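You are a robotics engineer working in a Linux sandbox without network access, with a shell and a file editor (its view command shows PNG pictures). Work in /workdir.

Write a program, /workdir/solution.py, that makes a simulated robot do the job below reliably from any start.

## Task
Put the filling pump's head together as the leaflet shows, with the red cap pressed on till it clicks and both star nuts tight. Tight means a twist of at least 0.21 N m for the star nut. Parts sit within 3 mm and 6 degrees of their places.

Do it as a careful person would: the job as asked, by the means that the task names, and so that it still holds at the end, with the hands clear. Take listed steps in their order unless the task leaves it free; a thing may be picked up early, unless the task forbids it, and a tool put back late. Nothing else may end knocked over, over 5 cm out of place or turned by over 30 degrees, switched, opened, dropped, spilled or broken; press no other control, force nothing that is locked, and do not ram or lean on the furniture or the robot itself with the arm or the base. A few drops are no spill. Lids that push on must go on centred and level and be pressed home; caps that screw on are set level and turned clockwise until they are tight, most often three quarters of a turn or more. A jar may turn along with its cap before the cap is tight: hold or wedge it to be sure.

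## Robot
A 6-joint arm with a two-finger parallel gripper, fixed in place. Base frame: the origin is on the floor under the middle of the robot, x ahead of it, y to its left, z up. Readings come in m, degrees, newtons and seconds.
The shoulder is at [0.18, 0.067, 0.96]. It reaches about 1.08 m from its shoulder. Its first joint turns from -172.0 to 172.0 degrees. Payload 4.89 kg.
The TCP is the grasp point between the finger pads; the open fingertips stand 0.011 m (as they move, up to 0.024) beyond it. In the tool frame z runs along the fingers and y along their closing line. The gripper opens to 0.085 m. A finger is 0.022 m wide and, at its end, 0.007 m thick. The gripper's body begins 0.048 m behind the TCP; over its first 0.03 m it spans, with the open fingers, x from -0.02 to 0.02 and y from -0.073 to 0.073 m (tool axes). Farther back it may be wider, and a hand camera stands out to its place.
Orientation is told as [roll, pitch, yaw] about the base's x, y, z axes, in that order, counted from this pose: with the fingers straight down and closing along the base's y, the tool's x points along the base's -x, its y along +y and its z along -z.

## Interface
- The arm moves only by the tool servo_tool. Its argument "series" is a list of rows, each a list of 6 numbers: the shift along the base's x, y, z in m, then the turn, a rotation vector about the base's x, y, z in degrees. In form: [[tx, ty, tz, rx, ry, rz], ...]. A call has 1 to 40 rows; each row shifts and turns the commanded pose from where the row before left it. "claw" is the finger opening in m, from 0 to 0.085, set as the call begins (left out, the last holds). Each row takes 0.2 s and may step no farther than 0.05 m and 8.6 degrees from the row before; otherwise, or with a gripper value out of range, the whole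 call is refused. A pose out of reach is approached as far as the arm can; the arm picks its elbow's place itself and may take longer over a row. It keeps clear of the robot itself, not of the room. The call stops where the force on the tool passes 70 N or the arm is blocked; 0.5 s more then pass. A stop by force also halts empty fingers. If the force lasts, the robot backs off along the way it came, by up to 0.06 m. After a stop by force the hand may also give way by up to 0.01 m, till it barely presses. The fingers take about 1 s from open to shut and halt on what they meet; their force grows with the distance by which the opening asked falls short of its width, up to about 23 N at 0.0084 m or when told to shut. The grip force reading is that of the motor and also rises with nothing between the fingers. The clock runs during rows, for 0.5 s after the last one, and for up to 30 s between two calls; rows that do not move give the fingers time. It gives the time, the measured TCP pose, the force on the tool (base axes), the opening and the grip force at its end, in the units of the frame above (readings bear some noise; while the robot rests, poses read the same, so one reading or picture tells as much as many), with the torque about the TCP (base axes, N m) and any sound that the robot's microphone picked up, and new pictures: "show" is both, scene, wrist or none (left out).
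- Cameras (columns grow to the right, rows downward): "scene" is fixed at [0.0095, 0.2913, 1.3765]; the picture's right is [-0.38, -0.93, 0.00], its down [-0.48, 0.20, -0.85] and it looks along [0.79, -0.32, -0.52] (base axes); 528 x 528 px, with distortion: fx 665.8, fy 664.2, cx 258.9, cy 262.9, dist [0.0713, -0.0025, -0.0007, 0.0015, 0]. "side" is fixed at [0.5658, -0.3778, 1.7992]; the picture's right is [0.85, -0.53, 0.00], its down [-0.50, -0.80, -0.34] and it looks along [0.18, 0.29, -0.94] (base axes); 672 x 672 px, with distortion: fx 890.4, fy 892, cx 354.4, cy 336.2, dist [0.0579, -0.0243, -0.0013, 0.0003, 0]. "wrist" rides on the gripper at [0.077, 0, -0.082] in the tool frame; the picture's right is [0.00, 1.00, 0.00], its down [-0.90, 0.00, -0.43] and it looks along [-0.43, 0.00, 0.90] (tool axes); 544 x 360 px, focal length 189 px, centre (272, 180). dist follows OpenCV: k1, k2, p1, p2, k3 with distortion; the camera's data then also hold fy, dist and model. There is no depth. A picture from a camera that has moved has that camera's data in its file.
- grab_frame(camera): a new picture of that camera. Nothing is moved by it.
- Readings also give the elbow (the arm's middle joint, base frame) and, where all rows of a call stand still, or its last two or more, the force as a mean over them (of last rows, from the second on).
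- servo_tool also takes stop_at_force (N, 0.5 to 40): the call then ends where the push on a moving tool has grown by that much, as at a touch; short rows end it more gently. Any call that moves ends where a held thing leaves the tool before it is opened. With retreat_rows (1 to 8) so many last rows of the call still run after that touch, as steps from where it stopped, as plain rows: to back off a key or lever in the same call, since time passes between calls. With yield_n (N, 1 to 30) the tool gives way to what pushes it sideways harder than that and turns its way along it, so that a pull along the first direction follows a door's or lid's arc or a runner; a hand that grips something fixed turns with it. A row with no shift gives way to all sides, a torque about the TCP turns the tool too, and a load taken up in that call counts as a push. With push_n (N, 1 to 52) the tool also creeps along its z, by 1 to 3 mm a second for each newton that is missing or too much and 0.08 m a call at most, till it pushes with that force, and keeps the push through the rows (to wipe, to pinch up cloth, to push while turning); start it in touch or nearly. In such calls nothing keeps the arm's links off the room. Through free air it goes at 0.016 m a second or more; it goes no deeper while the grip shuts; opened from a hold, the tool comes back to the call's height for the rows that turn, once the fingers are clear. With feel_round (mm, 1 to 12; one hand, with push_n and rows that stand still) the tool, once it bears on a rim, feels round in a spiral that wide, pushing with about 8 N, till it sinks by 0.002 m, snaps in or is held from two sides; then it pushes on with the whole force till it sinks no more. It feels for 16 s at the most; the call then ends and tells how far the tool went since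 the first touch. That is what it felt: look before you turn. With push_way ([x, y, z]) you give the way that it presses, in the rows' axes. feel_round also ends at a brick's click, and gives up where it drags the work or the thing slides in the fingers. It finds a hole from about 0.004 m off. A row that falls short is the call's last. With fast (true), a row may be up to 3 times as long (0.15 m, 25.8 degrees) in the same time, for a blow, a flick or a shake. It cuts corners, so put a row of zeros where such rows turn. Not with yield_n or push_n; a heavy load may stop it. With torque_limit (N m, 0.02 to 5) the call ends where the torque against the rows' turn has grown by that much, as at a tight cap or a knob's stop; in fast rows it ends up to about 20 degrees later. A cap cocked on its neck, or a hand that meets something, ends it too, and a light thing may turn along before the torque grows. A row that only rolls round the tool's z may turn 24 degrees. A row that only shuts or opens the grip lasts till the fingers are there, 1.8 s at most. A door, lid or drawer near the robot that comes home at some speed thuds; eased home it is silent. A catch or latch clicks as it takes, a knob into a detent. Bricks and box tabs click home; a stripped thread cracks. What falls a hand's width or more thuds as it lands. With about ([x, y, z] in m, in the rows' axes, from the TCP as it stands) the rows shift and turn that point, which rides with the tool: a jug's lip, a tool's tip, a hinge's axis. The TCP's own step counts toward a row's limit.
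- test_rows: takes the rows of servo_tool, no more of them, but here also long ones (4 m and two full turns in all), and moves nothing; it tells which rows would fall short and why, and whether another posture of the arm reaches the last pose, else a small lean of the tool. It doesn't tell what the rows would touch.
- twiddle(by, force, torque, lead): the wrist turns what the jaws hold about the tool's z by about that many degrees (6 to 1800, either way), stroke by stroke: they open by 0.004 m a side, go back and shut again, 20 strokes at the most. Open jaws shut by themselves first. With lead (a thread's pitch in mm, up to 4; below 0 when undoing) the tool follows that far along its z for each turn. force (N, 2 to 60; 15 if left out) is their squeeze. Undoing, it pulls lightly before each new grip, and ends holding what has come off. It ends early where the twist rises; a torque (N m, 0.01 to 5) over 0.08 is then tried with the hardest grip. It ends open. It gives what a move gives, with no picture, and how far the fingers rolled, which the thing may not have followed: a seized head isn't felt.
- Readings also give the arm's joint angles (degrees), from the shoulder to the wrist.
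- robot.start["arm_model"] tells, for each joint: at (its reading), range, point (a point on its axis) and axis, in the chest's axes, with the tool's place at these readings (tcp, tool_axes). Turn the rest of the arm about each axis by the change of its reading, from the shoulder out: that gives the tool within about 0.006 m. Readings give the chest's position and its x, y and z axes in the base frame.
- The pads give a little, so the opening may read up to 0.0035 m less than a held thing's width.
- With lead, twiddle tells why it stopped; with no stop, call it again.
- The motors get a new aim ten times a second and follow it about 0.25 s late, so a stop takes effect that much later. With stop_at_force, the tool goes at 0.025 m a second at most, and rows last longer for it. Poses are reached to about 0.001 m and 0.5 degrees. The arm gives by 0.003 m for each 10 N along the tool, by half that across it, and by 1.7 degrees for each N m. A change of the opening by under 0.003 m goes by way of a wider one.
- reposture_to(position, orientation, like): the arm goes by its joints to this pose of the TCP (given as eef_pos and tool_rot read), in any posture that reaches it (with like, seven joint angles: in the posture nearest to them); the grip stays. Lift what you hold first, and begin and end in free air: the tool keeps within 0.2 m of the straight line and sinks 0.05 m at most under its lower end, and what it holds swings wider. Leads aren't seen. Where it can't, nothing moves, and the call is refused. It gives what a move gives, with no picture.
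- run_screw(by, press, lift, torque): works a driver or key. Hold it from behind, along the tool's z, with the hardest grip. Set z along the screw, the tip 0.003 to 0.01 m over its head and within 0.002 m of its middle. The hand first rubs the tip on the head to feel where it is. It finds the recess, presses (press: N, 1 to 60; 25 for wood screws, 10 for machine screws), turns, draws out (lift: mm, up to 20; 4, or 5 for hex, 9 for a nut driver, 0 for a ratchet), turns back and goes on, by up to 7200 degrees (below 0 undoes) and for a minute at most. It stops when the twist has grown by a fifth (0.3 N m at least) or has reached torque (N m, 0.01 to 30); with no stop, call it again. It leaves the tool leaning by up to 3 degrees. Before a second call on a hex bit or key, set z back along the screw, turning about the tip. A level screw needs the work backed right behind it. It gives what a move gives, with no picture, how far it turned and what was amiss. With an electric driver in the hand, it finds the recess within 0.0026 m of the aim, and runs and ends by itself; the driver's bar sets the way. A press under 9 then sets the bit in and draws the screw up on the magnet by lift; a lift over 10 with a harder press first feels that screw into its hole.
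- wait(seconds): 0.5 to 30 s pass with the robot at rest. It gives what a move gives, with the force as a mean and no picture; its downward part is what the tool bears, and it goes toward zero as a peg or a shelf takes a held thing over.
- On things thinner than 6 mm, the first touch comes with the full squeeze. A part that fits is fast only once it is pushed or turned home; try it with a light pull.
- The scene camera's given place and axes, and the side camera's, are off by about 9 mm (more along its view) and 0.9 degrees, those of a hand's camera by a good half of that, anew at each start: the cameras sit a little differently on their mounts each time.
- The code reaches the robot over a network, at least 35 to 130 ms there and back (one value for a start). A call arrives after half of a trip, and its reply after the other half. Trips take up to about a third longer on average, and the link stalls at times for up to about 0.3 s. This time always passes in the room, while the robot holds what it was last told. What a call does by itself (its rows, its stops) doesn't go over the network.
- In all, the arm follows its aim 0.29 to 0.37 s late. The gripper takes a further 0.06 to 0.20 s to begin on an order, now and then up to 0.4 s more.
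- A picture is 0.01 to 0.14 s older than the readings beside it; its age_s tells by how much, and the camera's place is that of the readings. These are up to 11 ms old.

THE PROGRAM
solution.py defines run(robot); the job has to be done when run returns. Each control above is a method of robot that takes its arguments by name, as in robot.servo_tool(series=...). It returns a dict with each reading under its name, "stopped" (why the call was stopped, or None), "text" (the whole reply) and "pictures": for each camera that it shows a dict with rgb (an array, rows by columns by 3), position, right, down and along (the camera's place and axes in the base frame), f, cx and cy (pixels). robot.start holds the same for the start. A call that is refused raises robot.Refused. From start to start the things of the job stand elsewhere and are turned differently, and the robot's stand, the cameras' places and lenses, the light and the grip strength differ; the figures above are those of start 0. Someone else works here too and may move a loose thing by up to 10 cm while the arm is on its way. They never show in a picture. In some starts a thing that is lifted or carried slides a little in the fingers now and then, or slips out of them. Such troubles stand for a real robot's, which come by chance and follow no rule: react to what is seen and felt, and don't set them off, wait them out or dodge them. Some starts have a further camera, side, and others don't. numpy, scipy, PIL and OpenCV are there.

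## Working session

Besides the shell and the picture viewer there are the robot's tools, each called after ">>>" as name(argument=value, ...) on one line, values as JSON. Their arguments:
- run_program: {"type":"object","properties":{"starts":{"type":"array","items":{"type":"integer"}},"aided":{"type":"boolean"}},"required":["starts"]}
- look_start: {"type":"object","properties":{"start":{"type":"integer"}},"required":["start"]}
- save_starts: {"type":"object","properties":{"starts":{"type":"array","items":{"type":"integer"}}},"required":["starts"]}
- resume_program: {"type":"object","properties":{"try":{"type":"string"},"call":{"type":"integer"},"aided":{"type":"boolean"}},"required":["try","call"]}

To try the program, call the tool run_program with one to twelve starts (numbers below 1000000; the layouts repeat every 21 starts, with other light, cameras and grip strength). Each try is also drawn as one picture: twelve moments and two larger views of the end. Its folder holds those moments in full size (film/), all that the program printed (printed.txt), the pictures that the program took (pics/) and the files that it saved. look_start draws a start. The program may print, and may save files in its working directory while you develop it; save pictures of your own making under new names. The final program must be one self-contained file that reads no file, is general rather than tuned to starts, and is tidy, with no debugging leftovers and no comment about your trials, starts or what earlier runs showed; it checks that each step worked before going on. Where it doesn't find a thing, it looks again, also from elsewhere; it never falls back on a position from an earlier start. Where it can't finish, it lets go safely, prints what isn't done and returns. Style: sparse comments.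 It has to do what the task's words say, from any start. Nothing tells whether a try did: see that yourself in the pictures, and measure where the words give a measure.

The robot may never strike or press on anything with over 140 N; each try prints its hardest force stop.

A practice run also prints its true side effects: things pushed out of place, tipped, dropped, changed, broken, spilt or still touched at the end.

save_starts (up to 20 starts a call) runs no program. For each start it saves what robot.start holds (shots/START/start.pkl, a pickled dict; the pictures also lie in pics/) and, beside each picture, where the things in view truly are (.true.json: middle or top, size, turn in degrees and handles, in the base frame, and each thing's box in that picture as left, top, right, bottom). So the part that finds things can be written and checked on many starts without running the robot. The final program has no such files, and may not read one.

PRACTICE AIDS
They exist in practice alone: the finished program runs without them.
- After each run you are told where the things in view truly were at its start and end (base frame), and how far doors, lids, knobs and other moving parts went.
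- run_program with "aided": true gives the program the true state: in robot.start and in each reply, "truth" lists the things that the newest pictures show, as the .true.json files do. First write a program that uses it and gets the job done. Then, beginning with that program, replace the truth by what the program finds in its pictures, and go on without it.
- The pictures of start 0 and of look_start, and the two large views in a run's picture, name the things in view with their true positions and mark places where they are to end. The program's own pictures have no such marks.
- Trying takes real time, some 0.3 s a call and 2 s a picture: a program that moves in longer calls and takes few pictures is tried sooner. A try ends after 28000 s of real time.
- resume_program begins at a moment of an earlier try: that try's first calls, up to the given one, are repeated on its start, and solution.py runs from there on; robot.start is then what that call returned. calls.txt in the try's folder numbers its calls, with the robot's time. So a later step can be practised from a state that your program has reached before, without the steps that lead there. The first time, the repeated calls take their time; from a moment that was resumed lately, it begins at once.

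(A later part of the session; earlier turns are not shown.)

View /workdir/v.png

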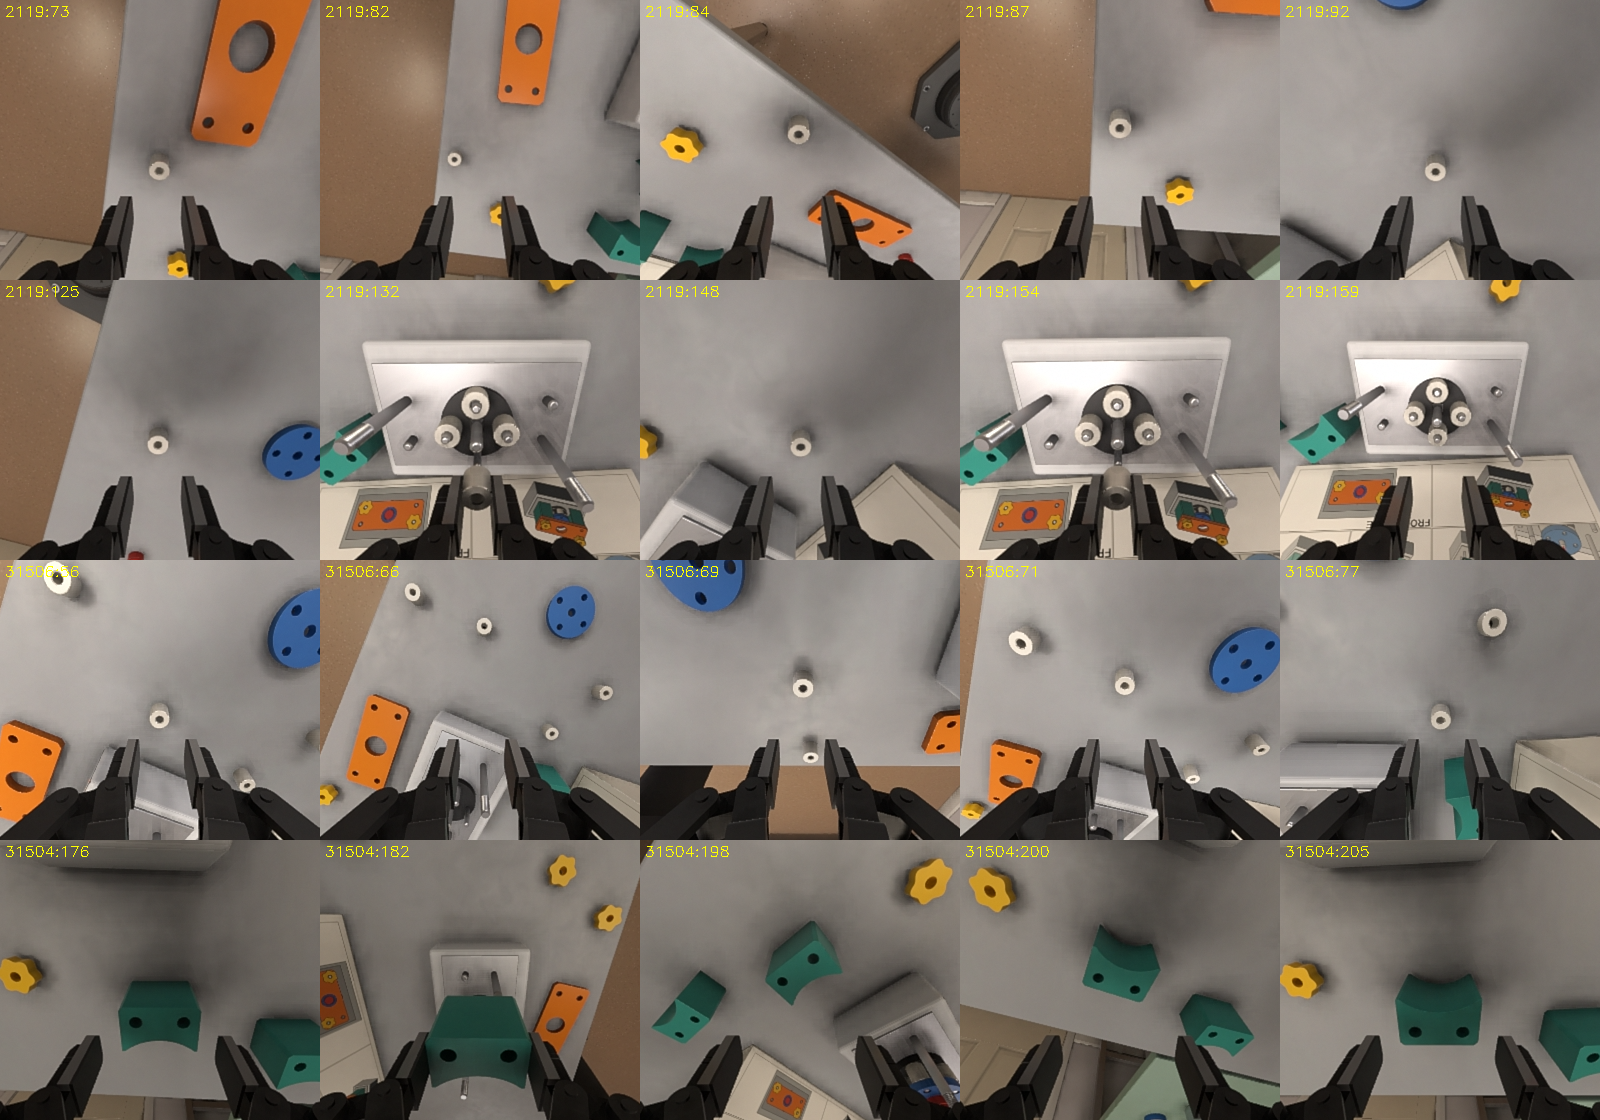

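>>> run_program(starts=[630000,147001,273002,399003,525005,651007,777008,903009,84011,210014,336015,462017])

```text
start 630000: the program ran to its end; ended at 890 s after 269 calls; force stops 0; side effects: none; picture: runs/023_start630000/film.png
truly, at the start (base frame, m): pump drive middle [0.831, -0.019, 0.811], turned -132.0 degrees; pump rotor middle [0.59, 0.22, 0.759], turned -128.0 degrees; pump roller middle [0.974, -0.142, 0.75], turned 127.0 degrees; pump roller middle [0.603, 0.055, 0.75], turned 77.0 degrees; pump roller middle [0.818, 0.166, 0.75], turned -128.0 degrees; pump roller middle [0.621, 0.1, 0.75], turned 173.0 degrees; rotor disc middle [0.717, 0.071, 0.744], turned 177.0 degrees; track shoe middle [0.891, -0.155, 0.768], turned -64.0 degrees; track shoe middle [1.032, -0.195, 0.768], turned -144.0 degrees; rotor guard middle [0.793, -0.181, 0.745], turned -52.0 degrees; retaining cap middle [0.938, -0.239, 0.747], turned 154.0 degrees; star nut middle [0.707, -0.11, 0.748], turned 173.0 degrees; star nut middle [1.051, -0.125, 0.748], turned -73.0 degrees
truly, at the end (base frame, m): pump drive middle [0.831, -0.019, 0.811], turned -132.0 degrees; pump rotor middle [0.831, -0.019, 0.821], turned -135.0 degrees; pump roller middle [0.846, -0.034, 0.822], turned 110.0 degrees; pump roller middle [0.817, -0.004, 0.822], turned 37.0 degrees; pump roller middle [0.846, -0.004, 0.822], turned -114.0 degrees; pump roller middle [0.817, -0.033, 0.822], turned -140.0 degrees; rotor disc middle [0.831, -0.019, 0.836], turned 135.0 degrees; track shoe middle [0.799, -0.055, 0.83], turned -130.0 degrees; track shoe middle [0.864, 0.018, 0.83], turned 48.0 degrees; rotor guard middle [0.831, -0.02, 0.863], turned 48.0 degrees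; retaining cap middle [0.831, -0.019, 0.848], turned 171.0 degrees; star nut middle [0.781, -0.049, 0.876], turned 134.0 degrees; star nut middle [0.881, 0.012, 0.876], turned -43.0 degrees; pump leaflet middle [0.99, 0.177, 0.873], turned -44.0 degrees
The red cap clicked.
Tightened star nut 1 to 0.45 N m.
Tightened star nut 2 to 0.43 N m.
The pump head is assembled.

start 147001: the program ran to its end; ended at 855 s after 248 calls; force stops 0; side effects: none; picture: runs/023_start147001/film.png
truly, at the start (base frame, m): pump drive middle [0.457, -0.65, 0.811], turned -105.0 degrees; pump rotor middle [0.561, -0.402, 0.759], turned 3.0 degrees; pump roller middle [0.367, -0.429, 0.75], turned 58.0 degrees; pump roller middle [0.469, -0.493, 0.75], turned -107.0 degrees; pump roller middle [0.463, -0.292, 0.75], turned 94.0 degrees; pump roller middle [0.342, -0.647, 0.75], turned 87.0 degrees; rotor disc middle [0.427, -0.399, 0.744], turned -97.0 degrees; track shoe middle [0.372, -0.816, 0.768], turned -141.0 degrees; track shoe middle [0.28, -0.805, 0.768], turned -57.0 degrees; rotor guard middle [0.278, -0.653, 0.745], turned -93.0 degrees; retaining cap middle [0.497, -0.807, 0.747], turned 127.0 degrees; star nut middle [0.438, -0.926, 0.748], turned -26.0 degrees; star nut middle [0.322, -0.475, 0.748], turned 21.0 degrees; blue source line middle [0.605, -0.165, 0.743]
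truly, at the end (base frame, m): pump drive middle [0.457, -0.65, 0.811], turned -105.0 degrees; pump rotor middle [0.457, -0.65, 0.821], turned -15.0 degrees; pump roller middle [0.437, -0.645, 0.822], turned 125.0 degrees; pump roller middle [0.463, -0.63, 0.822], turned -147.0 degrees; pump roller middle [0.452, -0.67, 0.822], turned 43.0 degrees; pump roller middle [0.477, -0.655, 0.822], turned 118.0 degrees; rotor disc middle [0.458, -0.65, 0.836], turned 166.0 degrees; track shoe middle [0.445, -0.697, 0.83], turned -105.0 degrees; track shoe middle [0.47, -0.603, 0.83], turned 75.0 degrees; rotor guard middle [0.457, -0.649, 0.863], turned -105.0 degrees; retaining cap middle [0.457, -0.65, 0.848], turned 122.0 degrees; star nut middle [0.488, -0.6, 0.876], turned -18.0 degrees; star nut middle [0.426, -0.7, 0.876], turned 39.0 degrees; pump leaflet middle [0.689, -0.672, 0.873], turned -87.0 degrees
The red cap clicked.
Tightened star nut 1 to 0.44 N m.
Tightened star nut 2 to 0.44 N m.
The pump head is assembled.

start 273002: the program ran to its end; ended at 839 s after 257 calls; force stops 0; side effects: none; picture: runs/023_start273002/film.png
truly, at the start (base frame, m): pump drive middle [0.52, -0.438, 0.811], turned -91.0 degrees; pump rotor middle [0.388, -0.212, 0.759], turned -53.0 degrees; pump roller middle [0.344, -0.426, 0.75], turned -127.0 degrees; pump roller middle [0.59, -0.561, 0.75], turned 10.0 degrees; pump roller middle [0.33, -0.628, 0.75], turned -28.0 degrees; pump roller middle [0.397, -0.444, 0.75], turned -38.0 degrees; rotor disc middle [0.654, -0.254, 0.744], turned 62.0 degrees; track shoe middle [0.617, -0.638, 0.768], turned 100.0 degrees; track shoe middle [0.616, -0.742, 0.768], turned -10.0 degrees; rotor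 guard middle [0.404, -0.568, 0.745], turned -92.0 degrees; retaining cap middle [0.441, -0.729, 0.747], turned 152.0 degrees; star nut middle [0.517, -0.656, 0.748], turned -26.0 degrees; star nut middle [0.518, -0.73, 0.748], turned 0.0 degrees
truly, at the end (base frame, m): pump drive middle [0.52, -0.438, 0.811], turned -91.0 degrees; pump rotor middle [0.519, -0.438, 0.821], turned -90.0 degrees; pump roller middle [0.499, -0.438, 0.822], turned -41.0 degrees; pump roller middle [0.52, -0.417, 0.822], turned -24.0 degrees; pump roller middle [0.519, -0.459, 0.822], turned -44.0 degrees; pump roller middle [0.54, -0.438, 0.822], turned 23.0 degrees; rotor disc middle [0.52, -0.437, 0.836], turned 0.0 degrees; track shoe middle [0.52, -0.487, 0.83], turned -90.0 degrees; track shoe middle [0.52, -0.389, 0.83], turned 88.0 degrees; rotor guard middle [0.52, -0.438, 0.863], turned -91.0 degrees; retaining cap middle [0.52, -0.438, 0.848], turned 176.0 degrees; star nut middle [0.502, -0.493, 0.876], turned -6.0 degrees; star nut middle [0.537, -0.382, 0.876], turned -1.0 degrees; pump leaflet middle [0.784, -0.527, 0.873], turned -93.0 degrees
The red cap clicked.
Tightened star nut 1 to 0.44 N m.
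Tightened star nut 2 to 0.38 N m.
The pump head is assembled.

start 399003: the program ran to its end; ended at 1010 s after 305 calls; force stops 0; side effects: none; picture: runs/023_start399003/film.png
truly, at the start (base frame, m): pump drive middle [0.556, -0.521, 0.811], turned -90.0 degrees; pump rotor middle [0.555, -0.677, 0.759], turned -166.0 degrees; pump roller middle [0.382, -0.508, 0.75], turned 134.0 degrees; pump roller middle [0.356, -0.207, 0.75], turned 95.0 degrees; pump roller middle [0.445, -0.405, 0.75], turned -17.0 degrees; pump roller middle [0.635, -0.394, 0.75], turned 68.0 degrees; rotor disc middle [0.462, -0.325, 0.744], turned 146.0 degrees; track shoe middle [0.487, -0.776, 0.768], turned 5.0 degrees; track shoe middle [0.673, -0.796, 0.768], turned -3.0 degrees; rotor guard middle [0.374, -0.626, 0.745], turned -93.0 degrees; retaining cap middle [0.444, -0.552, 0.747], turned -76.0 degrees; star nut middle [0.641, -0.658, 0.748], turned 78.0 degrees; star nut middle [0.439, -0.692, 0.748], turned -2.0 degrees
truly, at the end (base frame, m): pump drive middle [0.556, -0.521, 0.811], turned -90.0 degrees; pump rotor middle [0.556, -0.521, 0.821], turned 179.0 degrees; pump roller middle [0.535, -0.52, 0.822], turned -148.0 degrees; pump roller middle [0.555, -0.542, 0.822], turned 69.0 degrees; pump roller middle [0.556, -0.5, 0.822], turned -33.0 degrees; pump roller middle [0.576, -0.522, 0.822], turned 141.0 degrees; rotor disc middle [0.556, -0.521, 0.836], turned 89.0 degrees; track shoe middle [0.555, -0.57, 0.83], turned -90.0 degrees; track shoe middle [0.556, -0.472, 0.83], turned 89.0 degrees; rotor guard middle [0.556, -0.52, 0.863], turned -90.0 degrees; retaining cap middle [0.556, -0.521, 0.848], turned -104.0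 degrees; star nut middle [0.539, -0.577, 0.876], turned 53.0 degrees; star nut middle [0.573, -0.465, 0.876], turned -6.0 degrees; pump leaflet middle [0.784, -0.486, 0.873], turned -90.0 degrees
The red cap clicked.
Another attempt, as the track shoe slipped out of the fingers.
Tightened star nut 1 to 0.44 N m.
Tightened star nut 2 to 0.42 N m.
The pump head is assembled.

start 525005: the program ran to its end; ended at 857 s after 246 calls; force stops 0; side effects: none; picture: runs/023_start525005/film.png
truly, at the start (base frame, m): pump drive middle [0.396, -0.565, 0.811], turned -67.0 degrees; pump rotor middle [0.498, -0.411, 0.759], turned -2.0 degrees; pump roller middle [0.325, -0.365, 0.75], turned 67.0 degrees; pump roller middle [0.429, -0.352, 0.75], turned 14.0 degrees; pump roller middle [0.477, -0.713, 0.75], turned 86.0 degrees; pump roller middle [0.523, -0.532, 0.75], turned -29.0 degrees; rotor disc middle [0.409, -0.248, 0.744], turned -3.0 degrees; track shoe middle [0.265, -0.805, 0.768], turned -58.0 degrees; track shoe middle [0.458, -0.802, 0.768], turned -45.0 degrees; rotor guard middle [0.259, -0.628, 0.745], turned -91.0 degrees; retaining cap middle [0.384, -0.836, 0.747], turned 24.0 degrees; star nut middle [0.347, -0.745, 0.748], turned -56.0 degrees; star nut middle [0.239, -0.403, 0.748], turned 39.0 degrees; blue source line middle [0.605, -0.115, 0.743]
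truly, at the end (base frame, m): pump drive middle [0.396, -0.565, 0.811], turned -67.0 degrees; pump rotor middle [0.396, -0.565, 0.821], turned 24.0 degrees; pump roller middle [0.378, -0.573, 0.822], turned -12.0 degrees; pump roller middle [0.405, -0.584, 0.822], turned 1.0 degrees; pump roller middle [0.388, -0.546, 0.822], turned 104.0 degrees; pump roller middle [0.415, -0.557, 0.822], turned -128.0 degrees; rotor disc middle [0.396, -0.564, 0.836], turned -66.0 degrees; track shoe middle [0.377, -0.519, 0.83], turned 113.0 degrees; track shoe middle [0.415, -0.611, 0.83], turned -67.0 degrees; rotor guard middle [0.397, -0.565, 0.863], turned -67.0 degrees; retaining cap middle [0.396, -0.565, 0.848], turned 75.0 degrees; star nut middle [0.403, -0.623, 0.876], turned -100.0 degrees; star nut middle [0.389, -0.507, 0.876], turned 23.0 degrees; pump leaflet middle [0.7, -0.508, 0.873], turned -99.0 degrees
The red cap clicked.
Tightened star nut 1 to 0.43 N m.
Tightened star nut 2 to 0.39 N m.
The pump head is assembled.

start 651007: the program ran to its end; ended at 1287 s after 403 calls; force stops 0; side effects: none; picture: runs/023_start651007/film.png
truly, at the start (base frame, m): pump drive middle [0.479, -0.617, 0.811], turned -96.0 degrees; pump rotor middle [0.543, -0.425, 0.759], turned 14.0 degrees; pump roller middle [0.641, -0.751, 0.75], turned -157.0 degrees; pump roller middle [0.512, -0.228, 0.75], turned -6.0 degrees; pump roller middle [0.53, -0.491, 0.75], turned 90.0 degrees; pump roller middle [0.463, -0.428, 0.75], turned -129.0 degrees; rotor disc middle [0.424, -0.321, 0.744], turned 19.0 degrees; track shoe middle [0.413, -0.778, 0.768], turned 55.0 degrees; track shoe middle [0.511, -0.757, 0.768], turned -48.0 degrees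; rotor guard middle [0.35, -0.613, 0.745], turned -83.0 degrees; retaining cap middle [0.484, -0.877, 0.747], turned -84.0 degrees; star nut middle [0.62, -0.638, 0.748], turned 173.0 degrees; star nut middle [0.617, -0.517, 0.748], turned 166.0 degrees
truly, at the end (base frame, m): pump drive middle [0.478, -0.617, 0.811], turned -96.0 degrees; pump rotor middle [0.478, -0.617, 0.821], turned 174.0 degrees; pump roller middle [0.476, -0.637, 0.822], turned 151.0 degrees; pump roller middle [0.48, -0.595, 0.822], turned -114.0 degrees; pump roller middle [0.457, -0.614, 0.822], turned -29.0 degrees; pump roller middle [0.498, -0.619, 0.822], turned -19.0 degrees; rotor disc middle [0.478, -0.617, 0.836], turned -96.0 degrees; track shoe middle [0.473, -0.665, 0.83], turned -96.0 degrees; track shoe middle [0.484, -0.568, 0.83], turned 84.0 degrees; rotor guard middle [0.478, -0.616, 0.863], turned -97.0 degrees; retaining cap middle [0.478, -0.617, 0.848], turned 127.0 degrees; star nut middle [0.455, -0.671, 0.876], turned 111.0 degrees; star nut middle [0.501, -0.563, 0.876], turned 172.0 degrees; pump leaflet middle [0.8, -0.672, 0.873], turned -84.0 degrees
Another attempt, as the rotor slipped out of the fingers.
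Another attempt, as the roller slipped out of the fingers.
Another attempt, as the roller slipped out of the fingers.
The red cap clicked.
Another attempt, as shoe 1 does not go down its peg.
Another attempt, as the guard slipped out of the fingers.
Tightened star nut 1 to 0.40 N m.
Tightened star nut 2 to 0.41 N m.
The pump head is assembled.

start 777008: the program ran to its end; ended at 911 s after 264 calls; force stops 0; side effects: none; picture: runs/023_start777008/film.png
truly, at the start (base frame, m): pump drive middle [0.465, -0.69, 0.811], turned -90.0 degrees; pump rotor middle [0.463, -0.448, 0.759], turned 51.0 degrees; pump roller middle [0.413, -0.363, 0.75], turned -123.0 degrees; pump roller middle [0.608, -0.699, 0.75], turned 84.0 degrees; pump roller middle [0.399, -0.549, 0.75], turned 174.0 degrees; pump roller middle [0.567, -0.47, 0.75], turned 64.0 degrees; rotor disc middle [0.508, -0.542, 0.744], turned 1.0 degrees; track shoe middle [0.463, -0.907, 0.768], turned -160.0 degrees; track shoe middle [0.546, -0.833, 0.768], turned 3.0 degrees; rotor guard middle [0.336, -0.731, 0.745], turned -71.0 degrees; retaining cap middle [0.564, -0.746, 0.747], turned -102.0 degrees; star nut middle [0.329, -0.873, 0.748], turned 18.0 degrees; star nut middle [0.309, -0.605, 0.748], turned 0.0 degrees
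truly, at the end (base frame, m): pump drive middle [0.465, -0.69, 0.811], turned -90.0 degrees; pump rotor middle [0.465, -0.69, 0.821], turned 0.0 degrees; pump roller middle [0.465, -0.711, 0.822], turned -156.0 degrees; pump roller middle [0.485, -0.69, 0.822], turned 140.0 degrees; pump roller middle [0.465, -0.668, 0.822], turned 167.0 degrees; pump roller middle [0.444, -0.689, 0.822], turned 123.0 degrees; rotor disc middle [0.465, -0.689, 0.836], turned -1.0 degrees; track shoe middle [0.465, -0.641, 0.83], turned 90.0 degrees; track shoe middle [0.464, -0.738, 0.83], turned -90.0 degrees; rotor guard middle [0.464, -0.689, 0.863], turned -90.0 degrees; retaining cap middle [0.465, -0.69, 0.848], turned 10.0 degrees; star nut middle [0.482, -0.634, 0.876], turned -1.0 degrees; star nut middle [0.447, -0.746, 0.876], turned 166.0 degrees; pump leaflet middle [0.764, -0.651, 0.873], turned -100.0 degrees
The red cap clicked.
Tightened star nut 1 to 0.42 N m.
Tightened star nut 2 to 0.40 N m.
The pump head is assembled.

start 903009: the program ran to its end; ended at 828 s after 236 calls; force stops 0; side effects: none; picture: runs/023_start903009/film.png
truly, at the start (base frame, m): pump drive middle [0.448, -0.492, 0.811], turned 177.0 degrees; pump rotor middle [0.573, -0.301, 0.759], turned -145.0 degrees; pump roller middle [0.348, -0.327, 0.75], turned 70.0 degrees; pump roller middle [0.332, -0.716, 0.75], turned -28.0 degrees; pump roller middle [0.3, -0.411, 0.75], turned -52.0 degrees; pump roller middle [0.506, -0.336, 0.75], turned -106.0 degrees; rotor disc middle [0.419, -0.289, 0.744], turned -135.0 degrees; track shoe middle [0.285, -0.787, 0.768], turned -15.0 degrees; track shoe middle [0.497, -0.747, 0.768], turned -172.0 degrees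; rotor guard middle [0.301, -0.513, 0.745], turned -87.0 degrees; retaining cap middle [0.412, -0.742, 0.747], turned 144.0 degrees; star nut middle [0.361, -0.66, 0.748], turned 110.0 degrees; star nut middle [0.418, -0.608, 0.748], turned -131.0 degrees
truly, at the end (base frame, m): pump drive middle [0.448, -0.492, 0.811], turned 177.0 degrees; pump rotor middle [0.448, -0.493, 0.821], turned 178.0 degrees; pump roller middle [0.427, -0.492, 0.822], turned 140.0 degrees; pump roller middle [0.447, -0.514, 0.822], turned -45.0 degrees; pump roller middle [0.448, -0.472, 0.822], turned -60.0 degrees; pump roller middle [0.468, -0.494, 0.822], turned -57.0 degrees; rotor disc middle [0.447, -0.492, 0.836], turned -92.0 degrees; track shoe middle [0.399, -0.49, 0.83], turned 178.0 degrees; track shoe middle [0.496, -0.496, 0.83], turned -3.0 degrees; rotor guard middle [0.447, -0.492, 0.863], turned -3.0 degrees; retaining cap middle [0.448, -0.492, 0.848], turned 153.0 degrees; star nut middle [0.393, -0.472, 0.876], turned 86.0 degrees; star nut middle [0.502, -0.513, 0.876], turned 90.0 degrees; pump leaflet middle [0.686, -0.581, 0.873], turned -89.0 degrees
The red cap clicked.
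Tightened star nut 1 to 0.39 N m.
Tightened star nut 2 to 0.38 N m.
The pump head is assembled.

start 84011: the program ran to its end; ended at 886 s after 286 calls; force stops 0; side effects: none; picture: runs/023_start84011/film.png
truly, at the start (base frame, m): pump drive middle [0.442, -0.658, 0.811], turned -70.0 degrees; pump rotor middle [0.602, -0.493, 0.759], turned -72.0 degrees; pump roller middle [0.316, -0.524, 0.75], turned 148.0 degrees; pump roller middle [0.248, -0.467, 0.75], turned 6.0 degrees; pump roller middle [0.311, -0.828, 0.75], turned 50.0 degrees; pump roller middle [0.275, -0.564, 0.75], turned -118.0 degrees; rotor disc middle [0.482, -0.465, 0.744], turned -95.0 degrees; track shoe middle [0.446, -0.848, 0.768], turned 105.0 degrees; track shoe middle [0.502, -0.944, 0.768], turned 81.0 degrees; rotor guard middle [0.286, -0.675, 0.745], turned -83.0 degrees; retaining cap middle [0.27, -0.873, 0.747], turned -82.0 degrees; star nut middle [0.346, -0.953, 0.748], turned -81.0 degrees; star nut middle [0.257, -0.813, 0.748], turned 64.0 degrees; blue source line middle [0.605, -0.215, 0.743]
truly, at the end (base frame, m): pump drive middle [0.442, -0.658, 0.811], turned -70.0 degrees; pump rotor middle [0.442, -0.658, 0.821], turned -70.0 degrees; pump roller middle [0.462, -0.65, 0.822], turned -111.0 degrees; pump roller middle [0.449, -0.677, 0.822], turned 15.0 degrees; pump roller middle [0.422, -0.665, 0.822], turned -15.0 degrees; pump roller middle [0.435, -0.638, 0.822], turned -92.0 degrees; rotor disc middle [0.442, -0.657, 0.836], turned -161.0 degrees; track shoe middle [0.458, -0.704, 0.83], turned -70.0 degrees; track shoe middle [0.424, -0.612, 0.83], turned 110.0 degrees; rotor guard middle [0.441, -0.658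, 0.863], turned -70.0 degrees; retaining cap middle [0.442, -0.658, 0.848], turned -70.0 degrees; star nut middle [0.439, -0.599, 0.876], turned -107.0 degrees; star nut middle [0.444, -0.716, 0.876], turned 14.0 degrees; pump leaflet middle [0.691, -0.771, 0.873], turned -95.0 degrees
The red cap clicked.
Tightened star nut 1 to 0.42 N m.
Tightened star nut 2 to 0.38 N m.
The pump head is assembled.

start 210014: the program ran to its end; ended at 824 s after 234 calls; force stops 0; side effects: none; picture: runs/023_start210014/film.png
truly, at the start (base frame, m): pump drive middle [0.682, -0.024, 0.811], turned -137.0 degrees; pump rotor middle [0.907, 0.192, 0.759], turned 27.0 degrees; pump roller middle [0.853, -0.028, 0.75], turned 150.0 degrees; pump roller middle [0.795, 0.173, 0.75], turned -25.0 degrees; pump roller middle [0.504, -0.046, 0.75], turned -151.0 degrees; pump roller middle [0.855, 0.085, 0.75], turned -75.0 degrees; rotor disc middle [0.93, 0.052, 0.744], turned 5.0 degrees; track shoe middle [0.696, 0.137, 0.768], turned -55.0 degrees; track shoe middle [0.7, -0.199, 0.768], turned 115.0 degrees; rotor guard middle [0.592, 0.064, 0.745], turned 52.0 degrees; retaining cap middle [0.726, -0.137, 0.747], turned 39.0 degrees; star nut middle [0.482, -0.161, 0.748], turned 76.0 degrees; star nut middle [0.66, -0.325, 0.748], turned -117.0 degrees
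truly, at the end (base frame, m): pump drive middle [0.682, -0.024, 0.811], turned -137.0 degrees; pump rotor middle [0.682, -0.024, 0.821], turned 43.0 degrees; pump roller middle [0.697, -0.01, 0.822], turned -137.0 degrees; pump roller middle [0.697, -0.039, 0.822], turned -75.0 degrees; pump roller middle [0.668, -0.008, 0.822], turned -164.0 degrees; pump roller middle [0.666, -0.038, 0.822], turned -31.0 degrees; rotor disc middle [0.682, -0.024, 0.836], turned 42.0 degrees; track shoe middle [0.647, -0.058, 0.83], turned -137.0 degrees; track shoe middle [0.718, 0.01, 0.83], turned 43.0 degrees; rotor guard middle [0.683, -0.023, 0.863], turned 43.0 degrees; retaining cap middle [0.682, -0.024, 0.848], turned -72.0 degrees; star nut middle [0.63, -0.049, 0.876], turned 66.0 degrees; star nut middle [0.735, 0.002, 0.876], turned -174.0 degrees; pump leaflet middle [0.931, -0.223, 0.873], turned -142.0 degrees
The red cap clicked.
Tightened star nut 1 to 0.38 N m.
Tightened star nut 2 to 0.41 N m.
The pump head is assembled.

start 336015: the program ran to its end; ended at 882 s after 268 calls; force stops 0; side effects: none; picture: runs/023_start336015/film.png
truly, at the start (base frame, m): pump drive middle [0.824, -0.099, 0.811], turned -46.0 degrees; pump rotor middle [0.583, -0.104, 0.759], turned 44.0 degrees; pump roller middle [0.668, -0.106, 0.75], turned 25.0 degrees; pump roller middle [0.683, -0.013, 0.75], turned -159.0 degrees; pump roller middle [0.598, 0.012, 0.75], turned -79.0 degrees; pump roller middle [0.754, 0.03, 0.75], turned 66.0 degrees; rotor disc middle [0.566, 0.114, 0.744], turned -135.0 degrees; track shoe middle [0.854, -0.37, 0.768], turned 29.0 degrees; track shoe middle [0.977, -0.239, 0.768], turned 160.0 degrees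; rotor guard middle [0.742, -0.283, 0.745], turned 118.0 degrees; retaining cap middle [0.913, -0.211, 0.747], turned 176.0 degrees; star nut middle [0.618, -0.175, 0.748], turned -122.0 degrees; star nut middle [1.074, -0.16, 0.748], turned -16.0 degrees
truly, at the end (base frame, m): pump drive middle [0.824, -0.099, 0.811], turned -46.0 degrees; pump rotor middle [0.824, -0.098, 0.821], turned 44.0 degrees; pump roller middle [0.81, -0.084, 0.822], turned 2.0 degrees; pump roller middle [0.809, -0.113, 0.822], turned -89.0 degrees; pump roller middle [0.838, -0.114, 0.822], turned -112.0 degrees; pump roller middle [0.839, -0.084, 0.822], turned 115.0 degrees; rotor disc middle [0.824, -0.098, 0.836], turned 134.0 degrees; track shoe middle [0.857, -0.134, 0.83], turned -46.0 degrees; track shoe middle [0.79, -0.063, 0.83], turned 134.0 degrees; rotor guard middle [0.825, -0.099, 0.863], turned 134.0 degrees; retaining cap middle [0.824, -0.099, 0.848], turned 176.0 degrees; star nut middle [0.85, -0.151, 0.876], turned 162.0 degrees; star nut middle [0.797, -0.047, 0.876], turned 41.0 degrees; pump leaflet middle [0.954, 0.113, 0.873], turned -37.0 degrees
The red cap clicked.
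Tightened star nut 1 to 0.37 N m.
Tightened star nut 2 to 0.41 N m.
The pump head is assembled.

start 462017: the program ran to its end; ended at 813 s after 243 calls; force stops 0; side effects: none; picture: runs/023_start462017/film.png
truly, at the start (base frame, m): pump drive middle [0.646, -0.395, 0.811], turned 149.0 degrees; pump rotor middle [0.691, -0.199, 0.759], turned 9.0 degrees; pump roller middle [0.739, -0.31, 0.75], turned 84.0 degrees; pump roller middle [0.801, -0.247, 0.75], turned 113.0 degrees; pump roller middle [0.86, -0.265, 0.75], turned -3.0 degrees; pump roller middle [0.445, -0.4, 0.75], turned -62.0 degrees; rotor disc middle [0.767, -0.143, 0.744], turned 60.0 degrees; track shoe middle [0.801, -0.328, 0.768], turned 121.0 degrees; track shoe middle [0.536, -0.5, 0.768], turned -26.0 degrees; rotor guard middle [0.557, -0.261, 0.745], turned 41.0 degrees; retaining cap middle [0.623, -0.536, 0.747], turned -45.0 degrees; star nut middle [0.39, -0.566, 0.748], turned -89.0 degrees; star nut middle [0.52, -0.668, 0.748], turned 77.0 degrees
truly, at the end (base frame, m): pump drive middle [0.646, -0.395, 0.811], turned 149.0 degrees; pump rotor middle [0.646, -0.395, 0.821], turned -31.0 degrees; pump roller middle [0.664, -0.406, 0.822], turned 91.0 degrees; pump roller middle [0.628, -0.385, 0.822], turned 110.0 degrees; pump roller middle [0.635, -0.413, 0.822], turned -109.0 degrees; pump roller middle [0.656, -0.378, 0.822], turned -107.0 degrees; rotor disc middle [0.647, -0.395, 0.836], turned -30.0 degrees; track shoe middle [0.604, -0.369, 0.83], turned 149.0 degrees; track shoe middle [0.687, -0.42, 0.83], turned -32.0 degrees; rotor guard middle [0.646, -0.395, 0.863], turned -31.0 degrees; retaining cap middle [0.646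, -0.395, 0.848], turned -32.0 degrees; star nut middle [0.607, -0.351, 0.876], turned -61.0 degrees; star nut middle [0.685, -0.439, 0.876], turned 54.0 degrees; pump leaflet middle [0.795, -0.62, 0.873], turned -130.0 degrees
The red cap clicked.
Tightened star nut 1 to 0.39 N m.
Tightened star nut 2 to 0.37 N m.
The pump head is assembled.
```

```bash
cd /workdir && cmp solution.py runs/023_start651007/solution.py && cmp solution.py runs/022_start2112/solution.py && echo same; cat runs/02[23]_*/printed.txt | sed 's/to 0\.[0-9]* N m//' | sort | uniq -c; cat runs/02[23]_*/printed.txt | grep -o "0\.[0-9]*" | sort | sed -n '1p;$p'; grep -l slipped runs/02[23]_*/printed.txt | wc -l; grep -nE "DBG|trace\(|truth|open\(|pickle|start ?[0-9]" solution.py
```

```text
same
      1 Another attempt, as roller 4 does not go down its peg.
      2 Another attempt, as shoe 1 does not go down its peg.
      1 Another attempt, as the guard slipped out of the fingers.
      2 Another attempt, as the roller did not come between the fingers.
      2 Another attempt, as the roller slipped out of the fingers.
      1 Another attempt, as the rotor slipped out of the fingers.
      1 Another attempt, as the star nut slipped out of the fingers.
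      3 Another attempt, as the track shoe slipped out of the fingers.
     24 The pump head is assembled.
     24 The red cap clicked.
     24 Tightened star nut 1 .
     24 Tightened star nut 2 .
0.37
0.53
5
```

View /workdir/runs/023_start651007/film.png

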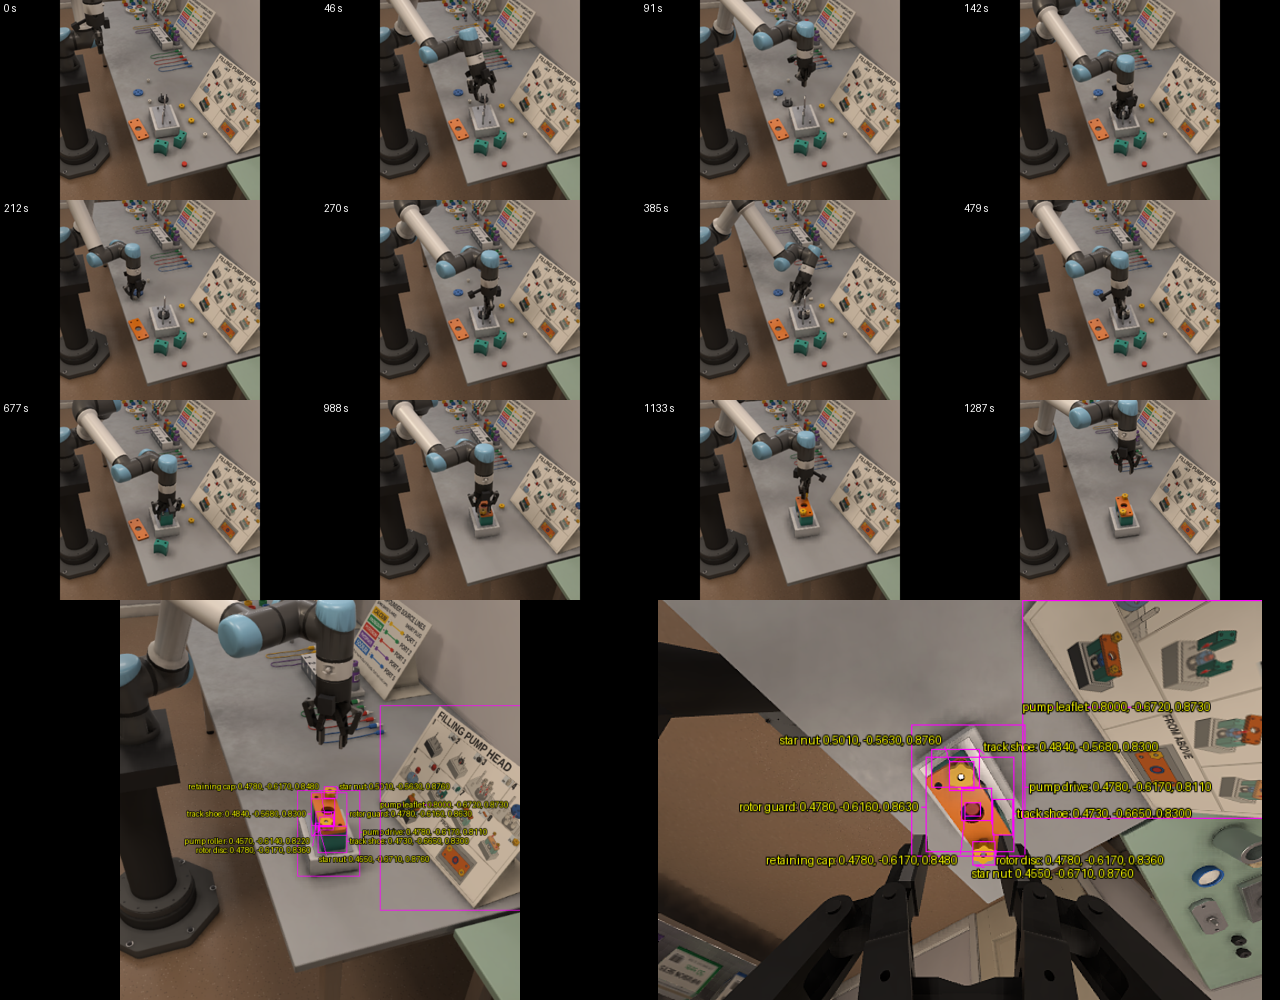

